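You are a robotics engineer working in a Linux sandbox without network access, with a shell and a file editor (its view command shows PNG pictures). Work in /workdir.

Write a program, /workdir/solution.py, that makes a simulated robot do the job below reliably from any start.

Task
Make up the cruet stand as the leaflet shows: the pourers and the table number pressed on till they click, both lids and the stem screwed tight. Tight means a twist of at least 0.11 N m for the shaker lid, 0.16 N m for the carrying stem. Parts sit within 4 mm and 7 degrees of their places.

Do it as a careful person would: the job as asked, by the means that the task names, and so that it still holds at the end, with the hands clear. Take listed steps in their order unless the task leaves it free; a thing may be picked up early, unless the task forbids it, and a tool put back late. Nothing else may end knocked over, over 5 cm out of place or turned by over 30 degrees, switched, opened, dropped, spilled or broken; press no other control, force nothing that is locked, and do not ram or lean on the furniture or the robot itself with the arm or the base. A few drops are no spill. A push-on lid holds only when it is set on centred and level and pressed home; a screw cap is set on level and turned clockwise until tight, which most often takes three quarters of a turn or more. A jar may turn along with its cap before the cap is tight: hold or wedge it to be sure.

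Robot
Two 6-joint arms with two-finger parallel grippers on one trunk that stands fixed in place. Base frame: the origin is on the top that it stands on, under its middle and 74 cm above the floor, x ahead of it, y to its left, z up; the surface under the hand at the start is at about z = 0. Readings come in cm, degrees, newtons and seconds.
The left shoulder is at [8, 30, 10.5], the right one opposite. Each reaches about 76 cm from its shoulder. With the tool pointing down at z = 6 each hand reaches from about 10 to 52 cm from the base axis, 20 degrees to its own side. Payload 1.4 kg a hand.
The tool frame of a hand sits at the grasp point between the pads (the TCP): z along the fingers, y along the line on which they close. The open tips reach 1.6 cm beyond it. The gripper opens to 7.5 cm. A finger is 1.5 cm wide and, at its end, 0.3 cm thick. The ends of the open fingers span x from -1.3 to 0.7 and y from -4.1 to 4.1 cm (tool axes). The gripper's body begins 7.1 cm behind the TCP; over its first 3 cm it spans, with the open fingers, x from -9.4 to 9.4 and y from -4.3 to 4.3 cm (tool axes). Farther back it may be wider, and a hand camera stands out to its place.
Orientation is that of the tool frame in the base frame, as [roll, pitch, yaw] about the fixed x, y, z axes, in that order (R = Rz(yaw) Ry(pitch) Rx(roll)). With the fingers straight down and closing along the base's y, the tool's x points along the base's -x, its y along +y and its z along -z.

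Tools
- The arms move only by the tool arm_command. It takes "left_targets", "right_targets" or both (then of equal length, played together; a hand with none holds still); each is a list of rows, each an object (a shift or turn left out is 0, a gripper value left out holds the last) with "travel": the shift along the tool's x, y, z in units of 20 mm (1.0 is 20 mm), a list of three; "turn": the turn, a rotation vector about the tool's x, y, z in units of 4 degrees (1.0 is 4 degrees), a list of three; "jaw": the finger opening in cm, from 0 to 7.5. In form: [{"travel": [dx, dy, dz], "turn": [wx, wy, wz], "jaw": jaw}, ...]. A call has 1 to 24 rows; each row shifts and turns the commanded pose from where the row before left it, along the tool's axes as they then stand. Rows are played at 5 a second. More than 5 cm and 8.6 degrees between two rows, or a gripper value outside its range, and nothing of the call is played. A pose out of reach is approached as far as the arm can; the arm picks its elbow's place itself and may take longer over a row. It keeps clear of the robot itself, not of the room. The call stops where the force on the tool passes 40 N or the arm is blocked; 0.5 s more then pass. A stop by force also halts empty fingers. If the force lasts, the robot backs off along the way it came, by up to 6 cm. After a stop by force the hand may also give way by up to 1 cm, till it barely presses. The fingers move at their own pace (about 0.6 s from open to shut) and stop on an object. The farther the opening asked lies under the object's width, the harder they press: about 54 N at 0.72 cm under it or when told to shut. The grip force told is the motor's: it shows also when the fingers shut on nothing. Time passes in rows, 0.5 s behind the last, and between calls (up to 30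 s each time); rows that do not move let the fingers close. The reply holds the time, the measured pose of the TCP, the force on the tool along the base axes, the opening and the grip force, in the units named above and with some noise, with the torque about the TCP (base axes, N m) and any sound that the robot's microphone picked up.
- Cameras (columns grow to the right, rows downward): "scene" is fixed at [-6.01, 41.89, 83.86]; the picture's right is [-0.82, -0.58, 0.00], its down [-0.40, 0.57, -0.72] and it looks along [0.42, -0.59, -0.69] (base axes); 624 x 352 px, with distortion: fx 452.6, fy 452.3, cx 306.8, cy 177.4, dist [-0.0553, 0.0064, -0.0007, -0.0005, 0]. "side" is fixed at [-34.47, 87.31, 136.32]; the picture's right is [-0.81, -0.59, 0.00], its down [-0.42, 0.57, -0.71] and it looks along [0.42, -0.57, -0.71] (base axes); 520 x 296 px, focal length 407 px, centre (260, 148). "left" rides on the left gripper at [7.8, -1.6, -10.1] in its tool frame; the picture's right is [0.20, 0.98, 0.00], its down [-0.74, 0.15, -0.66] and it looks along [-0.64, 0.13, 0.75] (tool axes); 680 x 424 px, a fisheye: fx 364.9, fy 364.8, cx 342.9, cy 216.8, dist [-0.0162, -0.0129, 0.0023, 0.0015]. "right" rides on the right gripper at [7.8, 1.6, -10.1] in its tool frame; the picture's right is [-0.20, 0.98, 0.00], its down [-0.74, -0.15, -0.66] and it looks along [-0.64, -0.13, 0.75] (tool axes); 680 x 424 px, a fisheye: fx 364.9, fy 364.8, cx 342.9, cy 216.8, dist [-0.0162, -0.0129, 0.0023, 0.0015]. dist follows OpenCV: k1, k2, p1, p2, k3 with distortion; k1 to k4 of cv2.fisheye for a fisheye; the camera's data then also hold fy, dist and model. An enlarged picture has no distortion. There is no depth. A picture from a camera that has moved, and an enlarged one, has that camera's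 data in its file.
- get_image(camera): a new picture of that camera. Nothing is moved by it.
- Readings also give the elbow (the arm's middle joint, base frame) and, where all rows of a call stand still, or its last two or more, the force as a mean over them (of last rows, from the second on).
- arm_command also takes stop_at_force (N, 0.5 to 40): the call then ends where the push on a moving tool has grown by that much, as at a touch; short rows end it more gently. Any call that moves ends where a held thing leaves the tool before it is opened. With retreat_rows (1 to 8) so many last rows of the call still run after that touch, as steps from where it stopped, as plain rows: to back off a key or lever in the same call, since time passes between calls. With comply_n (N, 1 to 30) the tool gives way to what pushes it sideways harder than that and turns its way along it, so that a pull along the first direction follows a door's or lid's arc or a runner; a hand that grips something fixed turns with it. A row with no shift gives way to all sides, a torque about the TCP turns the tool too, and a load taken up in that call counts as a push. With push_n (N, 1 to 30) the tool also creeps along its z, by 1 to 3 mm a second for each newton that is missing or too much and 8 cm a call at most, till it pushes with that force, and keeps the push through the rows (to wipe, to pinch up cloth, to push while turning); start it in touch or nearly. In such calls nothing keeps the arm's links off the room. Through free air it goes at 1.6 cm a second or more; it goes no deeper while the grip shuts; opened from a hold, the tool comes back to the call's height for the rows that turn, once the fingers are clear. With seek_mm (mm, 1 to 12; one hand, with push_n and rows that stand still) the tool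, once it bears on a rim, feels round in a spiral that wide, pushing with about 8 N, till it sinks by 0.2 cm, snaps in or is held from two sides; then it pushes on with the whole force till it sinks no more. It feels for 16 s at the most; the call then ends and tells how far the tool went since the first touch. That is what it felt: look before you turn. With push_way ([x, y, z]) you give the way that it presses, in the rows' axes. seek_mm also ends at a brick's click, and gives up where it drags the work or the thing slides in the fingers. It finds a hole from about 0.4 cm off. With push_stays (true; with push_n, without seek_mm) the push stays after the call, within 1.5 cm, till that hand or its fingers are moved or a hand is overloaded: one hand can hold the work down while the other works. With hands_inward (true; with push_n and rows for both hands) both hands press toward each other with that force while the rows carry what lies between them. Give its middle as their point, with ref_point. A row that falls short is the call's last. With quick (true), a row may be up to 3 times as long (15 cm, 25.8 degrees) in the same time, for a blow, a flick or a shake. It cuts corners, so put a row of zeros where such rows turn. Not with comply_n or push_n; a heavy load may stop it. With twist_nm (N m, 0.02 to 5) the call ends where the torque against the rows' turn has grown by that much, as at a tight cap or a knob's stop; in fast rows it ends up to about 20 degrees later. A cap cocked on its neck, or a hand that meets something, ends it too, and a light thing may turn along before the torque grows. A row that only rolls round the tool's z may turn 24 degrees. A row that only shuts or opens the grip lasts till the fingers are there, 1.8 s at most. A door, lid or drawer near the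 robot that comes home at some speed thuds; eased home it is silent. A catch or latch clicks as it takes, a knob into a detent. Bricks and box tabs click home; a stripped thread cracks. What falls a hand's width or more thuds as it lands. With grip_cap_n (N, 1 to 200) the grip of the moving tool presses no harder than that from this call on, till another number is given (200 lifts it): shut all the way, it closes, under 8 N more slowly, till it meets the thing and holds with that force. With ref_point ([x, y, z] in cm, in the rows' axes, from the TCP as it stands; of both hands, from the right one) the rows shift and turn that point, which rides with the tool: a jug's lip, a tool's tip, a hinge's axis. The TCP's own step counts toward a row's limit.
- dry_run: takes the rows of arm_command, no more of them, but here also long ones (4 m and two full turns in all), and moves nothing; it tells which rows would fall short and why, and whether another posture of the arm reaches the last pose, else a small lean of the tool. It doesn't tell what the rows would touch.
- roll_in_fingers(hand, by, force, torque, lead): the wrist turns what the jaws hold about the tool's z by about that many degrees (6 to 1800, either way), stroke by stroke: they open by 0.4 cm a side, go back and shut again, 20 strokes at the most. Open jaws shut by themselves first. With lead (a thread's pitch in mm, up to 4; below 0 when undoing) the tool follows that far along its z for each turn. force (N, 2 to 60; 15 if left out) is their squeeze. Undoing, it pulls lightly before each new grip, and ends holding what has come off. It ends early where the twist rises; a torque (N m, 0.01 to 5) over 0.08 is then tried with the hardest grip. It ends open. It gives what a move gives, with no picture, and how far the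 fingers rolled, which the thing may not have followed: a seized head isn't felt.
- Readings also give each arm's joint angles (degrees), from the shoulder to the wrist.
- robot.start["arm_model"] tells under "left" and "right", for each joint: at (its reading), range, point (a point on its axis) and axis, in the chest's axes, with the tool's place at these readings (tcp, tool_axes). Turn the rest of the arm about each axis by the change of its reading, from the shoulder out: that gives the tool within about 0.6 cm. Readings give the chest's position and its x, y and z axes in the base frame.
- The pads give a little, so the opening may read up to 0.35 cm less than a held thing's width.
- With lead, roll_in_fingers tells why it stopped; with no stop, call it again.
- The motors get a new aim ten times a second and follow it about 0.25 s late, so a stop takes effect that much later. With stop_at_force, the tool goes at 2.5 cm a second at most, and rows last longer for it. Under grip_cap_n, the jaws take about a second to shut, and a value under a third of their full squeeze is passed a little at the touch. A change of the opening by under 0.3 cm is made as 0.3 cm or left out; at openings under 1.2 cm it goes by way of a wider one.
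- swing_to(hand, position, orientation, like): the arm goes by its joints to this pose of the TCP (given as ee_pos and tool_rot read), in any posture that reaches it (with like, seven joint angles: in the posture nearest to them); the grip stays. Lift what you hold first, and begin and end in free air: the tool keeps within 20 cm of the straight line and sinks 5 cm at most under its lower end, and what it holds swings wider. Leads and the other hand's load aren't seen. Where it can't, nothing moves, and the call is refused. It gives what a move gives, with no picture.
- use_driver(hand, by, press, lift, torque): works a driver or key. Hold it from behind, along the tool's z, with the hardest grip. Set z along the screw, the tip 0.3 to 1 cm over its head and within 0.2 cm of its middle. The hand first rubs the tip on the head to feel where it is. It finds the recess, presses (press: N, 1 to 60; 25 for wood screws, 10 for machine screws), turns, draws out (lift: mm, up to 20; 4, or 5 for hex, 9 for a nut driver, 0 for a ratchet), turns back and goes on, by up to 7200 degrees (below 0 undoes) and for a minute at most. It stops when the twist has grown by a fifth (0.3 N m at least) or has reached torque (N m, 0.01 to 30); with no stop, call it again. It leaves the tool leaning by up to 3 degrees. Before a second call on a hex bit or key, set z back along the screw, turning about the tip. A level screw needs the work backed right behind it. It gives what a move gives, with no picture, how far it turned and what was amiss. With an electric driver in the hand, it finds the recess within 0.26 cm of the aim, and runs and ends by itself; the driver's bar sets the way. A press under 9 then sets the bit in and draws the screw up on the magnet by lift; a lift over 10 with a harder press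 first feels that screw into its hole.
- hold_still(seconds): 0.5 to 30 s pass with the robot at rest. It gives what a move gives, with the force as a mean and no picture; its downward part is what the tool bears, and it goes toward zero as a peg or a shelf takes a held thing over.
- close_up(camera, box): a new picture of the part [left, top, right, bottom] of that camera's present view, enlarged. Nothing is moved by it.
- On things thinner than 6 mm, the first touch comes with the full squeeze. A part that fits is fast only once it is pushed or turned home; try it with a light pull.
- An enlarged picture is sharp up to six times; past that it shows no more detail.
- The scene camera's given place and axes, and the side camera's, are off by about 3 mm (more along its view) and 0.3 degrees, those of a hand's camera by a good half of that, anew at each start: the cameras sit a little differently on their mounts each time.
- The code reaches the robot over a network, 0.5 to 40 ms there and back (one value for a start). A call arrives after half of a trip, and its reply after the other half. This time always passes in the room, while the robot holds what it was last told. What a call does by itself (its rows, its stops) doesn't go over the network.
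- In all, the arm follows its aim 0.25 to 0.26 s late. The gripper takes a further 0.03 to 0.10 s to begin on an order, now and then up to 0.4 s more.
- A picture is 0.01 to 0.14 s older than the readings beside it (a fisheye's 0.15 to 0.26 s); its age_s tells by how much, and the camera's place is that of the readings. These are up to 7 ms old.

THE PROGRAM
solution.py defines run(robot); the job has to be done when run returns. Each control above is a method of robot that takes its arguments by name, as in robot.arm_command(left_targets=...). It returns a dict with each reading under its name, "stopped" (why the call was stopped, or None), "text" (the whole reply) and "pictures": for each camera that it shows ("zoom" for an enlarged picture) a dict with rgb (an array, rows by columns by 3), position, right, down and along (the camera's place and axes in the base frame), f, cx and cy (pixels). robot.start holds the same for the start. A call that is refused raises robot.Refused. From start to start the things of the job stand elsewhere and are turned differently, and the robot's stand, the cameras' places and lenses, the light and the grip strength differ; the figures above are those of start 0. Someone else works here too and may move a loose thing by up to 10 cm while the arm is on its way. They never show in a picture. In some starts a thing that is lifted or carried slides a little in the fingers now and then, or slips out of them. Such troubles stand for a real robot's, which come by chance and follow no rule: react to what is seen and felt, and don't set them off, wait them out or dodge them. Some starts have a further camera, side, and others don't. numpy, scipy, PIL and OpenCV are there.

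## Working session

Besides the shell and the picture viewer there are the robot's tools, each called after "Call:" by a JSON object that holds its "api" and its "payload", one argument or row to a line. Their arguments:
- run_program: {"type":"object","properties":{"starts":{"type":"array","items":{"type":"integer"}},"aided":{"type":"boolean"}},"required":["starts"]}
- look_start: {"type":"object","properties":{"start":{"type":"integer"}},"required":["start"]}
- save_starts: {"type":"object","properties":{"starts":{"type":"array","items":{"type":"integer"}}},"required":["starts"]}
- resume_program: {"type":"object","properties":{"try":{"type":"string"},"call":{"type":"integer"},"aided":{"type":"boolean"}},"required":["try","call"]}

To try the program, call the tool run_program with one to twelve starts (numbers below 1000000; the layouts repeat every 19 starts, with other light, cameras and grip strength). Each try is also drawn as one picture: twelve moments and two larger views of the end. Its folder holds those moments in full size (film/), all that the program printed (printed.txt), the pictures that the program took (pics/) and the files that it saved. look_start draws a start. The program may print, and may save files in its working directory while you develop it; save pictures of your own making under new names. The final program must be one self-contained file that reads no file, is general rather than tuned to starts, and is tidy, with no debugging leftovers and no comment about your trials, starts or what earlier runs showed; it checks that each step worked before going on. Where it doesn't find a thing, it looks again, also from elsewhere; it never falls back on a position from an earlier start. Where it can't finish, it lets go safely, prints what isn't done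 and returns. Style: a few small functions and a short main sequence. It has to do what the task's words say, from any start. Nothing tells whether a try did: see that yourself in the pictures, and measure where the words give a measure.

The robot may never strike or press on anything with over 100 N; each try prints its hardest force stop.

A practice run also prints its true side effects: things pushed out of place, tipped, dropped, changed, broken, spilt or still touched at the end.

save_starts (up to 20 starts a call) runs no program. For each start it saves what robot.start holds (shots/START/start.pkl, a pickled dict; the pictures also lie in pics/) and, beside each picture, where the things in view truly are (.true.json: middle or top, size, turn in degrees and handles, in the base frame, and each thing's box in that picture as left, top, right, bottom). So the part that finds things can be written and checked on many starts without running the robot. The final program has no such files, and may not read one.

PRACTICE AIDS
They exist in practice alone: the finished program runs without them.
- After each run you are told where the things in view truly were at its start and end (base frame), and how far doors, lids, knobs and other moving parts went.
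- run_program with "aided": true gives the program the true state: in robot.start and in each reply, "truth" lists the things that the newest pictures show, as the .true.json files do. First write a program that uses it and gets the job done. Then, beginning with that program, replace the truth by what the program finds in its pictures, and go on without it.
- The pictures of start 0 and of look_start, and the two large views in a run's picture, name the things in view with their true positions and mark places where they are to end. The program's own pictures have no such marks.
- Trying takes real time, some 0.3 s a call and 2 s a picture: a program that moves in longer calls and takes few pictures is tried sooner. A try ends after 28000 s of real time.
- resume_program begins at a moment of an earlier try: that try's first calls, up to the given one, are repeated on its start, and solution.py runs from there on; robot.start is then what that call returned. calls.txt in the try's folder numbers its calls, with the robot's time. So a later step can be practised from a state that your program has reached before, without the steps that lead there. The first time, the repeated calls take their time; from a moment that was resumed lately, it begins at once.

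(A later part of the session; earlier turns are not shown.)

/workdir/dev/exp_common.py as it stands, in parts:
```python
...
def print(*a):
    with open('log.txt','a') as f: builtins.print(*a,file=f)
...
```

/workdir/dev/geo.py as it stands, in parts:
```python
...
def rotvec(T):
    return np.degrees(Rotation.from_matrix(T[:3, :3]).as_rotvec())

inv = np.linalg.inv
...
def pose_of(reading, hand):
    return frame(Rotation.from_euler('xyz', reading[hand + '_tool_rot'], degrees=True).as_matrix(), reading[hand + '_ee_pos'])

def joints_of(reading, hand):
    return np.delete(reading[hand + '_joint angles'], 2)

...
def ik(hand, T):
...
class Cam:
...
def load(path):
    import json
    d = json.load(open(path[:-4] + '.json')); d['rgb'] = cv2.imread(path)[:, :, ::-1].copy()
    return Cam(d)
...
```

```bash
cd /workdir; cat dev/mesh.py dev/fit.py; cat dev/exp_common.py
```

```text
COLOURS = ['steel', 'yellow', 'red', 'green', 'white', 'black', 'wood', 'tray', 'hand', 'plain', 'plate']
POLARITY = np.array([[0,0,0],[.5,.5,-1],[1,-1,0],[-1,1,0],[.33,.33,.33],[-.33,-.33,-.33],[.6,-1,-.3],[0,-.3,-.7],[-.33,-.33,-.33],[0,0,0],[0,0,0]])

def loft(colour, rings, step=0.5):
    """quads and edges of a solid made of stacked rings (anticlockwise, listed bottom, outside, top)."""
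    rings = np.asarray(rings, float)
    parts = [np.linspace(a, b, int(np.linalg.norm(b - a, axis=1).max() / step) + 1, endpoint=False) for a, b in zip(rings, rings[1:])]
    V = np.concatenate(parts + [rings[-1:]]); W = np.roll(V, -1, 1)
    quads = np.stack([V[:-1], W[:-1], W[1:], V[1:]], 2)
    n = unit(np.cross(quads[:, :, 2] - quads[:, :, 0], quads[:, :, 3] - quads[:, :, 1]) + 1e-12)
    round_ = np.stack([V[1:-1], W[1:-1], n[:-1], n[1:]], 2).reshape(-1, 4, 3)
    along = np.stack([V[:-1], V[1:], n, np.roll(n, 1, 1)], 2).reshape(-1, 4, 3)
    edges = np.concatenate([round_, along])
    edges = edges[(np.linalg.norm(edges[:, 0] - edges[:, 1], axis=1) > 1e-3) & (np.sum(edges[:, 2] * edges[:, 3], 1) < .99999)]
    c = COLOURS.index(colour)
    return dict(quads=quads.reshape(-1, 4, 3), normals=n.reshape(-1, 3), quad_colour=np.full(n[..., 0].size, c), edges=edges, edge_colour=np.full(len(edges), c))

def lathe(colour, profile, T=np.eye(4), n=36):
    a = np.arange(n) * 2 * np.pi / n; g = 2 / (1 + np.cos(np.pi / n))
    return loft(colour, [apply(T, np.c_[g * r * np.cos(a), g * r * np.sin(a), np.full(n, z)]) for r, z in profile])

def tube(colour, r0, r1, z0, z1, at=(0, 0)):
    return lathe(colour, [((r0+r1)/2, z0), (r1, z0), (r1, z1), (r0, z1), (r0, z0), ((r0+r1)/2, z0)], shift(*at))

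def outline(w, d, r, z, step=0.5):
    a = np.linspace(0, np.pi / 2, 7)
    pts = np.concatenate([np.c_[sx * (w / 2 - r) + r * np.cos(a + k * np.pi / 2), sy * (d / 2 - r) + r * np.sin(a + k * np.pi / 2)] for k, (sx, sy) in enumerate([(1, 1), (-1, 1), (-1, -1), (1, -1)])])
    m = [int((w - 2 * r) / step) + 1, int((d - 2 * r) / step) + 1] * 2
    pts = np.concatenate([np.linspace(p, q, m[i // 7] if i % 7 == 6 else 1, endpoint=False) for i, (p, q) in enumerate(zip(pts, np.roll(pts, -1, 0)))])
    return np.c_[pts, np.full(len(pts), z)]

def slab(colour, w, d, r, z0, z1, T=np.eye(4), step=0.5):
    lo, hi = outline(w, d, r, z0, step), outline(w, d, r, z1, step)
    return loft(colour, [apply(T, x) for x in (lo * [0, 0, 1], lo, hi, hi * [0, 0, 1])], max(step, 1.0) if w>8 else step)

def merge(*solids):
    return {k: np.concatenate([s[k] for s in solids]) for k in solids[0]}

def render(cam, Tc, items):
    """items: list of (mesh, T). Returns depth, item index and colour per pixel."""
    h, w = cam.rgb.shape[:2]; UV, D, I, C = [], [], [], []
    for i, (m, T) in enumerate(items):
        X = inv(Tc) @ T; eye = inv(X)[:3, 3]
        keep = np.sum((eye - m['quads'][:, 0]) * m['normals'], 1) > 0
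        Q = apply(X, m['quads'][keep]); uv = cam.local(Q)
        ok = (Q[..., 2].min(1) > 1) & (uv.max(1) > 0).all(1) & (uv.min(1) < [w, h]).all(1) & (np.abs(uv).max((1, 2)) < 3000)
        UV.append(uv[ok]); D.append(np.linalg.norm(Q[ok].mean(1), axis=1)); I.append(np.full(ok.sum(), i)); C.append(m['quad_colour'][keep][ok])
    UV = np.rint(np.concatenate(UV) * 16).astype(np.int32); D = np.concatenate(D)
    face = np.full((h, w), -1, np.int32)
    for k in np.argsort(-D).tolist():
        cv2.fillConvexPoly(face, UV[k], k, 8, 4)
    return np.append(D, 1e3)[face], np.append(np.concatenate(I), -1)[face], np.append(np.concatenate(C), -1)[face]

def contour(cam, Tc, mesh, T, buffers, gap=2.5):
    """visible outline points of a mesh: points (mesh frame), image normals, colour"""
    depth, item, colour = buffers; h, w = depth.shape
    X = inv(Tc) @ T; eye = inv(X)[:3, 3]; E = mesh['edges']
    v = eye - (E[:, 0] + E[:, 1]) / 2
    keep = np.sum(v * E[:, 2], 1) * np.sum(v * E[:, 3], 1) < 0
    E = E[keep]; c = mesh['edge_colour'][keep]; P = (E[:, 0] + E[:, 1]) / 2; Q = apply(X, P)
    uv = cam.local(Q); t = cam.local(apply(X, E[:, 1])) - cam.local(apply(X, E[:, 0])); size = np.linalg.norm(t, axis=1)
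    n = unit(t[:, ::-1] * [1, -1] + 1e-9)
    n *= np.sign(np.sum(n * (cam.local(apply(X, P + .01 * (E[:, 2] + E[:, 3]))) - uv), 1))[:, None]
    ok = (Q[:, 2] > 2) & (uv > 6).all(1) & (uv < [w - 7, h - 7]).all(1)
    out = np.clip(np.rint(uv + gap * n), 0, [w - 1, h - 1]).astype(int); ins = np.clip(np.rint(uv - 1.5 * n), 0, [w - 1, h - 1]).astype(int)
    d = np.linalg.norm(Q, axis=1)
    ok &= (depth[out[:, 1], out[:, 0]] > d - .45) & (depth[ins[:, 1], ins[:, 0]] > d - 2.0) & (colour[ins[:, 1], ins[:, 0]] == c) & ((colour[out[:, 1], out[:, 0]] != c) | (depth[out[:, 1], out[:, 0]] > d + 3))
    ok &= c != COLOURS.index('plain')
    return P[ok], n[ok], c[ok], np.minimum(size[ok] / 4, 1.5)

def strength(img, uv, n, colour, reach, stride=0.5):
    """how much each place along the normals looks like the edge of that colour"""
    s = np.arange(-reach - 2, reach + 2.01, stride); t = n[:, ::-1] * [1, -1]
    prof = 0
    for o in (-1.5, 0, 1.5):
        g = ((uv + o * t)[:, None] + s[None, :, None] * n[:, None]).astype(np.float32)
        prof = prof + cv2.remap(img, g[..., 0], g[..., 1], cv2.INTER_CUBIC, borderMode=cv2.BORDER_REPLICATE) / 3
    k = int(round(2 / stride)); j = int(round(1 / stride)); m = len(s)
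    root = np.sqrt(np.maximum(prof, 0) + 12)
    g = np.linalg.norm(prof[:, k - j:m - k - j] - prof[:, k + j:m - k + j], axis=2) / (root[:, k:m - k].mean(2) * 2)
    wide = np.log(root[:, :m - 2 * k] / root[:, 2 * k:]) * 2
    pol = POLARITY[colour]
    agree = np.sum(wide * pol[:, None], 2) / (np.linalg.norm(wide, axis=2) * np.linalg.norm(pol, axis=1)[:, None] + .02)
    gate = np.where(pol.any(1)[:, None], np.clip(agree * 4, 0, 1), 1)
    return s[k:m - k], g, gate

def peaks(s, g, gate, keep=4):
    a, b, c = g[:, :-2], g[:, 1:-1], g[:, 2:]
    pos = s[1:-1] + (s[1] - s[0]) * np.clip(.5 * (a - c) / np.minimum(a - 2 * b + c, -1e-6), -.5, .5)
    val = np.where((b > a) & (b >= c), b * b / (b * b + 1.2 ** 2) * gate[:, 1:-1], 0)
    best = np.argsort(-val, 1)[:, :keep]
    return np.take_along_axis(pos, best, 1), np.take_along_axis(val, best, 1)

def overlay(cam, Tc, items, scale=2, buffers=None):
    B = buffers or render(cam, Tc, items)
    im = cv2.resize(cam.rgb[:, :, ::-1], None, fx=scale, fy=scale, interpolation=cv2.INTER_CUBIC)
    im = (255*(im/255.)**.75).astype(np.uint8)
    for m, T in items:
        P, n, c, w = contour(cam, Tc, m, T, B)
        for u in (cam.project(apply(T, P), Tc) + .5) * scale - .5:
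            cv2.circle(im, tuple(np.rint(u * 16).astype(int).tolist()), 14, (255, 255, 0), -1, cv2.LINE_AA, 4)
    return im
def nudge(T, x):
    return T @ turn(x[:3], x[3:])

def jacobian(cam, X, P):
    """pixel motion of points P (own frame; X takes it to the camera's) per turn (deg) and shift of that frame"""
    d = np.concatenate([np.cross(np.eye(3)[:, None], P) * np.pi / 180, np.repeat(np.eye(3)[:, None], len(P), 1)])
    uv = cam.local(apply(X, P))
    return uv, np.moveaxis(cam.local(apply(X, P + 1e-3 * d)) - uv, 0, -1) / 1e-3

def linearise(cam, Tc, items, free, buffers):
    out = []
    for k, i in enumerate(free):
        mesh, T = items[i]
        P, n, c, w = contour(cam, Tc, mesh, T, buffers); X = inv(Tc) @ T
        J = np.zeros((len(P), 2, 6 + 6 * len(free)))
        uv, J[:, :, 6 + 6 * k:12 + 6 * k] = jacobian(cam, X, P)
        J[:, :, :6] = -jacobian(cam, np.eye(4), apply(X, P))[1]
        out.append((uv, n, c, w, J, np.full(len(P), k)))
    return [np.concatenate(x) for x in zip(*out)]

def coarse(cam, uv, n, c, w, J, sigma, rng):
    """search the prior's whole spread for the best outline match"""
    pick = rng.choice(len(uv), min(len(uv), 350), False, w / w.sum())
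    uv, n, c, J = uv[pick], n[pick], c[pick], J[pick] * sigma
    log = np.log(cv2.GaussianBlur(cam.rgb.astype(np.float32), (0, 0), 1.2) + 12)
    maps = np.moveaxis(log @ np.where(POLARITY.any(1)[:, None], POLARITY, .33).T.astype(np.float32), 2, 0)
    signed = POLARITY[c].any(1); h, wd = maps.shape[1:]
    def score(x, d):
        p = uv + (x @ J.reshape(-1, J.shape[2]).T).reshape(len(x), -1, 2)
        def at(q):
            return maps[c, np.clip(q[..., 1] + .5, 0, h - 1).astype(int), np.clip(q[..., 0] + .5, 0, wd - 1).astype(int)]
        v = at(p - d * n) - at(p + d * n)
        v = np.tanh(np.where(signed, v, np.abs(v)) / .25)
        return np.maximum(v, -.3).mean(1) - .002 * (x * x).sum(1)
    x = rng.normal(size=(2500, len(sigma))); spread = np.sqrt((J ** 2).sum((1, 2)).mean())
    B = J.reshape(-1, J.shape[2]); lam, vec = np.linalg.eigh(B.T @ B / len(uv))
    for px, d in ((3, 4), (2, 3), (1.2, 2.5), (.7, 2)):
        best = x[np.argsort(-score(x, d))[:30]]
        x = np.concatenate([best, np.repeat(best, 20, 0) + (rng.normal(size=(600, len(sigma))) * np.minimum(px / np.sqrt(np.maximum(lam, 1e-9)), .5)) @ vec.T])
    s = score(x, 2)
    return x[s.argmax()] * sigma

def align(cam, Tc, cam_sigma, items, sigmas, search=False, reaches=(8, 5, 4)):
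    """fit camera and the items that have a sigma. Returns camera pose, item poses, match per item"""
    free = [i for i, s in enumerate(sigmas) if s is not None]
    sigma = np.concatenate([cam_sigma] + [sigmas[i] for i in free]) + 1e-4
    items = list(items); total = np.zeros(len(sigma)); img = cam.rgb.astype(np.float32)
    for reach in ((0,) if search else ()) + tuple(reaches):
        uv, n, c, w, J, who = linearise(cam, Tc, items, free, render(cam, Tc, items))
        if len(uv) < 10: return Tc, [T for _, T in items], np.zeros(len(items)), np.zeros(len(items))
        if reach == 0:
            x = coarse(cam, uv, n, c, w, J, sigma, np.random.default_rng(0))
        else:
            pos, val = peaks(*strength(img, uv, n, c, reach)); J = np.einsum('ij,ijk->ik', n, J); x = np.zeros(len(sigma))
            for s in np.geomspace(reach / 2.5, max(reach / 6, .7), 6):
                L = val * np.exp(-(pos - (J @ x)[:, None]) ** 2 / (2 * s * s)); W = L / (L.sum(1, keepdims=True) + .1)
                H = (J.T * W.sum(1) * w) @ J / (4 * s * s) + np.diag(sigma ** -2)
                x = np.linalg.solve(H, J.T @ ((W * pos).sum(1) * w) / (4 * s * s) - total / sigma ** 2)
        total += x; Tc = nudge(Tc, x[:6])
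        for k, i in enumerate(free):
            items[i] = (items[i][0], nudge(items[i][1], x[6 + 6 * k:12 + 6 * k]))
    seen, match = np.zeros(len(items)), np.zeros(len(items))
    seen[free] = np.bincount(who, w, len(free)); match[free] = np.bincount(who, w * L.max(1), len(free)) / (seen[free] + 1e-6)
    return Tc, [T for _, T in items], match, seen
import pickle, builtins
def print(*a):
    with open('log.txt','a') as f: builtins.print(*a,file=f)
LOG=[]
class Arm:
    def __init__(s, robot, hand):
        s.r=robot; s.h=hand; s.cmd=pose_of(robot.start,hand); s.last=robot.start
    def rows(s, T, step=3.0, deg=7.0):
        D=inv(s.cmd)@T; n=max(1,int(np.ceil(max(np.linalg.norm(D[:3,3])/step, np.linalg.norm(rotvec(D))/deg))))
        rows=[]; A=s.cmd
        for k in range(1,n+1):
            B=s.cmd@turn(rotvec(D)*k/n, D[:3,3]*k/n); d=inv(A)@B; A=B
            rows.append({'travel':(d[:3,3]/2).tolist(),'turn':(rotvec(d)/4).tolist()})
        return rows
    def go(s, T, jaw=None, step=3.0, deg=7.0, **kw):
        rows=s.rows(T,step,deg)
        if jaw is not None: rows[0]['jaw']=jaw
        for k in range(0,len(rows),24):
            s.last=s.r.arm_command(**{s.h+'_targets':rows[k:k+24]},**kw)
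        s.cmd=T; s.report(); return s.last
    def call(s, rows, **kw):
        s.last=s.r.arm_command(**{s.h+'_targets':rows},**kw); s.report(); return s.last
    def report(s):
        r=s.last; M=pose_of(r,s.h)
        extra={k:v for k,v in r.items() if not k.startswith(('left_','right_','chest')) and k not in('text','truth','pictures','time') and v is not None and 'joints allow' not in k}
        print('t',r['time'],s.h[0],'pos',M[:3,3],'dpos',M[:3,3]-s.cmd[:3,3],'drot',rotvec(M@inv(s.cmd)),'F',r[s.h+'_force'],'M',r[s.h+'_moment'],'jaw',r[s.h+'_grip_width'],r[s.h+'_grasp_force'],extra)
    def pic(s, tag=''):
        p=s.r.get_image(camera=s.h)
        LOG.append(dict(tag=tag,hand=s.h,cmd=s.cmd,read={k:v for k,v in s.last.items() if k not in('pictures','arm_model')},pic=p['pictures'][s.h],truth=p.get('truth')))
        return Cam(p['pictures'][s.h])
def zoom(robot, cam, P, half, tag=''):
    c=Cam(robot.start['pictures'][cam]); uv=c.project(np.array(P,float)); w=half*c.f[0]/np.linalg.norm(c.T[:3,3]-P)
    p=robot.close_up(camera=cam,box=np.clip([uv[0]-w,uv[1]-w,uv[0]+w,uv[1]+w],0,[624,352,624,352]).astype(int).tolist())
    LOG.append(dict(tag=tag,hand=cam,pic=p['pictures']['zoom'],truth=p.get('truth')))
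def save(name='log.pkl'):
    pickle.dump(LOG,open(name,'wb'))
```

```bash
cd /workdir; cat dev/shapes0.py; ls runs; ls start0/pics
```

```text
def base_mesh(p):
    return merge(slab('plate', 14, 20, p['cr'], 0, p['pz']),
        tube('yellow', p['ci'], p['co'], p['pz'], p['ch'], (p['cx'], p['cy'])), tube('red', p['ci'], p['co'], p['pz'], p['ch'], (p['cx'], -p['cy'])),
        tube('white', p['si'], p['so'], p['pz'], p['sh'], (p['sx'], p['sy'])), tube('black', p['si'], p['so'], p['pz'], p['sh'], (p['sx'], -p['sy'])),
        tube('green', p['gi'], p['go'], p['pz'], p['gh'], (p['gx'], 0)),
        lathe('steel', [(0, p['pz']), (p['br'], p['pz']), (p['br'], p['bz']), (p['ur'], p['bz']), (p['ur'], p['uz']), (0, p['uz'])], shift(p['ux']), 24))
BASE0 = dict(cr=2.2, pz=.6, ci=2.55, co=2.9, ch=2.6, cx=3.0, cy=6.0, si=2.05, so=2.4, sh=2.6, sx=-3.6, sy=6.2, gi=1.75, go=2.1, gh=2.6, gx=-3.6, br=1.2, bz=1.0, ur=.35, uz=2.4, ux=3.0)
BASE0.update(cr=2.9,pz=.6,ci=2.55,co=2.9,ch=2.2,cx=3.0,cy=6.2,si=2.05,so=2.4,sh=2.2,sx=-3.8,sy=6.2,gi=1.75,go=2.1,gh=2.2,gx=-4.0,uz=2.6,ur=.35,bz=1.0)
def cruet_mesh(p,col='yellow'):
    return lathe(col,[(0,0),(p['r0'],0),(2.4,p['z0']),(2.4,p['z1']),(p['r2'],7.2),(p['r3'],8.0),(p['r4'],8.8),(p['rn'],p['z5']),(p['rn'],10.6),(p['ri'],10.6),(p['ri'],8),(0,8)])
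CRUET0=dict(r0=2.21,z0=.21,z1=6.3,r2=2.22,r3=1.82,r4=1.32,rn=1.15,z5=9.3,ri=.85)
def shaker_mesh(p,col='white'):
    return lathe(col,[(0,0),(p['r0'],0),(1.9,p['z0']),(1.9,p['z1']),(p['r2'],p['z2']),(p['rn'],p['z2']+.01),(p['rn'],6.0),(p['ri'],6.0),(p['ri'],5),(0,5)])
SHAKER0=dict(r0=1.72,z0=.21,z1=4.25,r2=1.6,z2=4.7,rn=1.42,ri=1.2)
def holder_mesh(p):
    return merge(lathe('green',[(0,0),(p['r0'],0),(1.6,.2),(1.6,p['z1']),(p['ri'],p['z1']),(p['ri'],3),(0,3)]),lathe('plain',[(0,3),(1.15,3),(1.15,6.4),(0,6.4)],n=12))
HOLDER0=dict(r0=1.45,z1=4.2,ri=1.35)
def lid_mesh(p):
    return lathe('steel',[(0,0),(1.9,0),(1.9,p['z1']),(p['r2'],1.4),(p['r3'],1.7),(p['r4'],1.87),(0,1.9)])
LID0=dict(z1=1.1,r2=1.77,r3=1.4,r4=.8)
def stem_mesh(p):
    return merge(lathe('steel',[(0,0),(p['rb'],0),(p['rb'],p['zb']),(p['rr'],p['zc']),(p['rr'],p['k0']),(0,p['k0'])]),
      lathe('wood',[(0,p['k0']),(p['kr'],p['k0']),(1.4,p['k1']),(1.4,p['k2']),(p['kt'],p['k3']),(0,p['k3'])]),
      lathe('steel',[(0,p['k3']),(p['pr'],p['k3']),(p['pr'],14.1),(p['pr']-.15,14.3),(0,14.3)],n=20),tube('tray',p['ti'],p['to'],0,1.8))
STEM0=dict(rb=1.1,zb=1.9,rr=.48,zc=2.4,k0=9.8,kr=1.1,k1=10.1,k2=12.6,kt=1.1,k3=12.9,pr=.41,ti=1.2,to=1.55)
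def pourer_mesh(p):
    return merge(lathe('black',[(0,0),(p['r0'],0),(p['r1'],.3),(p['r1'],p['z1']),(1.25,p['z1']+.001),(1.25,p['z2']),(p['r3'],p['z3']),(0,p['z3'])]),
      lathe('steel',[(0,p['z3']),(p['rs'],p['z3']),(p['rs'],p['z4']),(0,p['z4'])],n=16),
      lathe('steel',[(0,0),(p['rs'],0),(p['rs'],p['l']),(0,p['l'])],turn([0,0,p['az']])@turn([0,p['b']*50,0],(0,0,p['z4'])),n=16))
POURER0=dict(r0=.65,r1=.8,z1=1.3,z2=2.4,r3=1.05,z3=2.6,rs=.29,z4=4.1,l=1.55,b=.4,az=180)
def number_mesh(p):
    return merge(lathe('red',[(0,0),(1.2,0),(1.2,p['z1']),(p['r2'],p['z2']),(0,p['z2'])]),slab('red',p['t'],4.4,.05,p['z3'],5.0))
NUMBER0=dict(z1=1.4,r2=.9,z2=1.6,t=.6,z3=1.6)
002_start1
003_start0
004_start6
004_start8
005_start11
005_start12
005_start6
006_start6
007_start6
008_start6
000_left.json
000_left.png
000_right.json
000_right.png
000_scene.json
000_scene.png
000_side.json
000_side.png
```

View /workdir/start0/pics/000_scene.png

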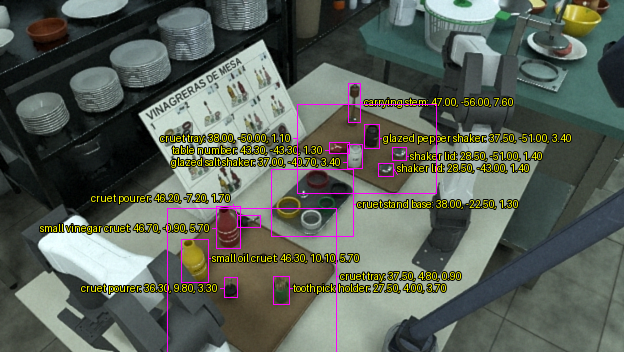

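```bash
cd /workdir; ls pics | head -80; ls shots/0 shots/0/pics; cat shots/0/pics/*scene*.true.json | head -c 3500; ls runs/008_start6 runs/008_start6/film
```

```text
shots/0:
pics
start.pkl

shots/0/pics:
000_left.json
000_left.png
000_left.true.json
000_right.json
000_right.png
000_right.true.json
000_scene.json
000_scene.png
000_scene.true.json
000_side.json
000_side.png
000_side.true.json
{"time_s": 0.0, "things": [{"name": "cruet stand base", "centre": [38.0, -22.5, 1.3], "size": [20.0, 14.0, 2.6], "yaw": -90.0, "tilt": 0, "foot_top_z": [0.0, 2.6], "box": [271, 169, 353, 236]}, {"name": "small oil cruet", "centre": [46.3, 10.1, 5.7], "size": [4.8, 4.8, 10.6], "yaw": -88.0, "tilt": 0, "foot_top_z": [0.4, 11.0], "box": [181, 239, 208, 282]}, {"name": "small vinegar cruet", "centre": [46.7, -0.9, 5.7], "size": [4.8, 4.8, 10.6], "yaw": -88.0, "tilt": 0, "foot_top_z": [0.4, 11.0], "box": [216, 206, 240, 248]}, {"name": "glazed salt shaker", "centre": [37.0, -40.7, 3.4], "size": [3.8, 3.8, 6.0], "yaw": -134.0, "tilt": 0, "foot_top_z": [0.4, 6.4], "box": [347, 144, 362, 168]}, {"name": "glazed pepper shaker", "centre": [37.5, -51.0, 3.4], "size": [3.8, 3.8, 6.0], "yaw": -90.0, "tilt": 0, "foot_top_z": [0.4, 6.4], "box": [364, 124, 379, 148]}, {"name": "toothpick holder", "centre": [27.5, 4.0, 3.7], "size": [3.2, 3.2, 6.6], "yaw": -88.0, "tilt": 0, "foot_top_z": [0.4, 7.0], "box": [273, 276, 289, 304]}, {"name": "cruet pourer", "centre": [36.3, 9.8, 3.3], "size": [2.5, 2.5, 5.6], "yaw": -88.0, "tilt": 0, "foot_top_z": [0.5, 6.1], "box": [224, 277, 237, 297]}, {"name": "cruet pourer", "centre": [46.2, -7.2, 1.7], "size": [2.5, 2.5, 5.6], "yaw": 49.0, "tilt": 90, "foot_top_z": [0.4, 2.9], "box": [237, 215, 260, 227]}, {"name": "shaker lid", "centre": [28.5, -43.0, 1.4], "size":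 [3.8, 3.8, 1.9], "yaw": -90.0, "tilt": 0, "foot_top_z": [0.4, 2.3], "box": [378, 163, 393, 176]}, {"name": "shaker lid", "centre": [28.5, -51.0, 1.4], "size": [3.8, 3.8, 1.9], "yaw": -90.0, "tilt": 0, "foot_top_z": [0.4, 2.3], "box": [392, 147, 406, 160]}, {"name": "carrying stem", "centre": [47.0, -56.0, 7.6], "size": [2.8, 2.8, 14.3], "yaw": -90.0, "tilt": 0, "foot_top_z": [0.4, 14.7], "box": [348, 83, 360, 122]}, {"name": "table number", "centre": [43.3, -43.3, 1.3], "size": [4.4, 2.4, 5.0], "yaw": 104.0, "tilt": 105, "foot_top_z": [-0.5, 3.1], "box": [329, 142, 349, 153]}, {"name": "cruet tray", "centre": [38.0, -50.0, 1.1], "size": [27.0, 32.0, 2.2], "yaw": -90.0, "tilt": 0, "foot_top_z": [0.0, 2.2], "box": [297, 104, 436, 193]}, {"name": "cruet tray", "centre": [37.5, 4.8, 0.9], "size": [27.0, 32.0, 1.8], "yaw": -88.0, "tilt": 0, "foot_top_z": [0.0, 1.8], "box": [167, 208, 336, 362]}, {"name": "spray arm tray", "centre": [30.0, 20.5, -24.4], "size": [27.0, 32.0, 1.2], "yaw": -90.0, "tilt": 0, "foot_top_z": [-25.0, -23.8]}]}runs/008_start6:
calls.txt
film
film.png
log.txt
pics
printed.txt
rec.pkl
solution.py

runs/008_start6/film:
00_0s.png
01_6s.png
02_11s.png
03_18s.png
04_23s.png
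05_29s.png
06_29s.png
07_34s.png
08_39s.png
09_44s.png
10_50s.png
11_51s.png
```

```bash
cd /workdir/dev; cat > t.py <<'E'
exec(open('geo.py').read())
import pickle
L=pickle.load(open('../runs/007_start6/log.pkl','rb'))
ims=[]
for e in L:
    print(e['tag'],e['hand'],e['pic']['rgb'].shape, e.get('read',{}).get(e['hand']+'_grip_width'))
    if e['tag']=='jaw' and e['hand']=='right': ims.append((255*(e['pic']['rgb'][:,:,::-1]/255.)**.6).astype(np.uint8))
cv2.imwrite('../pics/jaws.png',np.vstack([np.hstack(ims[:2]),np.hstack(ims[2:4])]))
for s in range(19):
    st=pickle.load(open(f'../shots/{s}/start.pkl','rb'))
    m=st['arm_model']
    if s==0: print({k:(v if k not in('left','right') else '...') for k,v in m.items()}, m['right'] if len(str(m['right']))<1500 else str(m['right'])[:1500]); print({k:v for k,v in st['pictures']['right'].items() if k!='rgb'})
    out=[]
    for h in('left','right'):
        M=inv(pose_of(st,h))@Cam(st['pictures'][h]).T
        out+=[M[:3,3],rotvec(M), np.abs(ik(h,pose_of(st,h))-joints_of(st,h)).max().round(2)]
    if s%4==0: print(s,st['chest position'],*out,list(st['pictures']))
E
python t.py
```

```text
 right (424, 680, 3) 7.5
{'axis': 1, 'T': array([[-0.82, -0.39,  0.42, 29.99],
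       [ 0.22,  0.47,  0.86, -5.01],
       [-0.53,  0.8 , -0.3 , 24.03],
       [ 0.  ,  0.  ,  0.  ,  1.  ]])} scene (350, 624, 3) None
{'axis': 1, 'T': array([[-0.82, -0.39,  0.42, 29.99],
       [ 0.22,  0.47,  0.86, -5.01],
       [-0.53,  0.8 , -0.3 , 24.03],
       [ 0.  ,  0.  ,  0.  ,  1.  ]])} scene (350, 624, 3) None
 right (424, 680, 3) 7.5
{'axis': 0, 'T': array([[ 0.37, -0.89,  0.27, 29.88],
       [-0.47,  0.07,  0.88, -5.07],
       [-0.8 , -0.45, -0.39, 24.05],
       [ 0.  ,  0.  ,  0.  ,  1.  ]])} scene (350, 624, 3) None
{'axis': 0, 'T': array([[ 0.37, -0.89,  0.27, 29.88],
       [-0.47,  0.07,  0.88, -5.07],
       [-0.8 , -0.45, -0.39, 24.05],
       [ 0.  ,  0.  ,  0.  ,  1.  ]])} scene (350, 624, 3) None
 right (424, 680, 3) 2.53
{'axis': 0, 'T': array([[ 0.37, -0.89,  0.26, 29.97],
       [-0.47,  0.07,  0.88, -5.08],
       [-0.8 , -0.45, -0.39, 23.81],
       [ 0.  ,  0.  ,  0.  ,  1.  ]])} scene (350, 624, 3) None
{'axis': 0, 'T': array([[ 0.37, -0.89,  0.26, 29.97],
       [-0.47,  0.07,  0.88, -5.08],
       [-0.8 , -0.45, -0.39, 23.81],
       [ 0.  ,  0.  ,  0.  ,  1.  ]])} scene (350, 624, 3) None
 right (424, 680, 3) 7.5
{'axis': 2, 'T': array([[  0.41,  -0.79,   0.45,  44.05],
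       [ -0.53,  -0.61,  -0.59, -24.96],
       [  0.74,   0.01,  -0.67,  23.85],
       [  0.  ,   0.  ,   0.  ,   1.  ]])} scene (350, 624, 3) None
{'axis': 2, 'T': array([[  0.41,  -0.79,   0.45,  44.05],
       [ -0.53,  -0.61,  -0.59, -24.96],
       [  0.74,   0.01,  -0.67,  23.85],
       [  0.  ,   0.  ,   0.  ,   1.  ]])} scene (350, 624, 3) None
jaw right (424, 680, 3) 7.5
jaw left (424, 680, 3) 7.5
jaw right (424, 680, 3) 4.99
jaw left (424, 680, 3) 4.99
jaw right (424, 680, 3) 2.5
jaw left (424, 680, 3) 2.5
jaw right (424, 680, 3) 0.0
jaw left (424, 680, 3) 0.0
{'left': '...', 'right': '...'} {'at': [-58.99, 1.42, 0.0, 103.62, 74.25, 90.65, -58.7], 'range': [[-148.0, 173.0], [-88.0, 118.0], [0.0, 0.0], [2.0, 175.0], [-88.0, 88.0], [2.0, 178.0], [-118.0, 118.0]], 'point': [[6.0, -30.0, -4.09], [7.03, -31.71, 0.0], [7.03, -31.71, 0.0], [7.37, -32.27, 26.4], [20.36, -53.89, 25.84], [22.44, -57.35, 18.49], [20.39, -54.03, 14.91]], 'axis': [[0.0, 0.0, 1.0], [0.8571, 0.5152, 0.0], [0.0, 0.0, 0.0], [0.8571, 0.5152, 0.0], [0.8571, 0.5152, 0.0], [-0.5151, 0.857, -0.0126], [-0.0033, -0.0167, -0.9999]], 'slides': [False, False, False, False, False, False, False], 'tcp': [15.95, -54.22, 1.82], 'tool_axes': [[-1.0, 0.0051, 0.0032], [0.0051, 0.9999, -0.0167], [-0.0033, -0.0167, -0.9999]]}
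{'position': array([  8.27, -52.42,  22.42]), 'right': array([ 0.21,  0.98, -0.02]), 'down': array([ 0.74, -0.15,  0.66]), 'along': array([ 0.64, -0.15, -0.75]), 'f': 364.9, 'cx': 342.9, 'cy': 216.8, 'fy': 364.8, 'dist': array([-0.02, -0.01,  0.  ,  0.  ]), 'model': 'fisheye', 'age_s': 0.177}
0 [0.01, 0.03, 10.5] [  7.79  -1.69 -10.11] [-34.44 -27.91  74.7 ] 0.08 [  7.72   1.59 -10.1 ] [-29.64 -36.18  96.82] 0.03 ['scene', 'right', 'left', 'side']
4 [-0.0, 0.01, 10.52] [  7.8   -1.6  -10.07] [-34.35 -27.95  74.74] 0.09 [  7.78   1.57 -10.13] [-29.52 -36.3   96.83] 0.06 ['scene', 'right', 'left', 'side']
8 [0.01, -0.0, 10.52] [  7.81  -1.53 -10.11] [-34.31 -27.99  74.68] 0.06 [  7.82   1.6  -10.1 ] [-29.52 -36.27  96.84] 0.09 ['scene', 'right', 'left', 'side']
12 [0.02, 0.0, 10.51] [  7.71  -1.61 -10.1 ] [-34.2  -27.79  74.74] 0.09 [  7.8    1.64 -10.11] [-29.4  -36.16  96.79] 0.06 ['scene', 'right', 'left', 'side']
16 [0.0, 0.02, 10.5] [  7.8   -1.56 -10.08] [-34.45 -27.9   74.69] 0.06 [  7.82   1.55 -10.1 ] [-29.53 -36.16  96.84] 0.09 ['scene', 'right', 'left', 'side']
```

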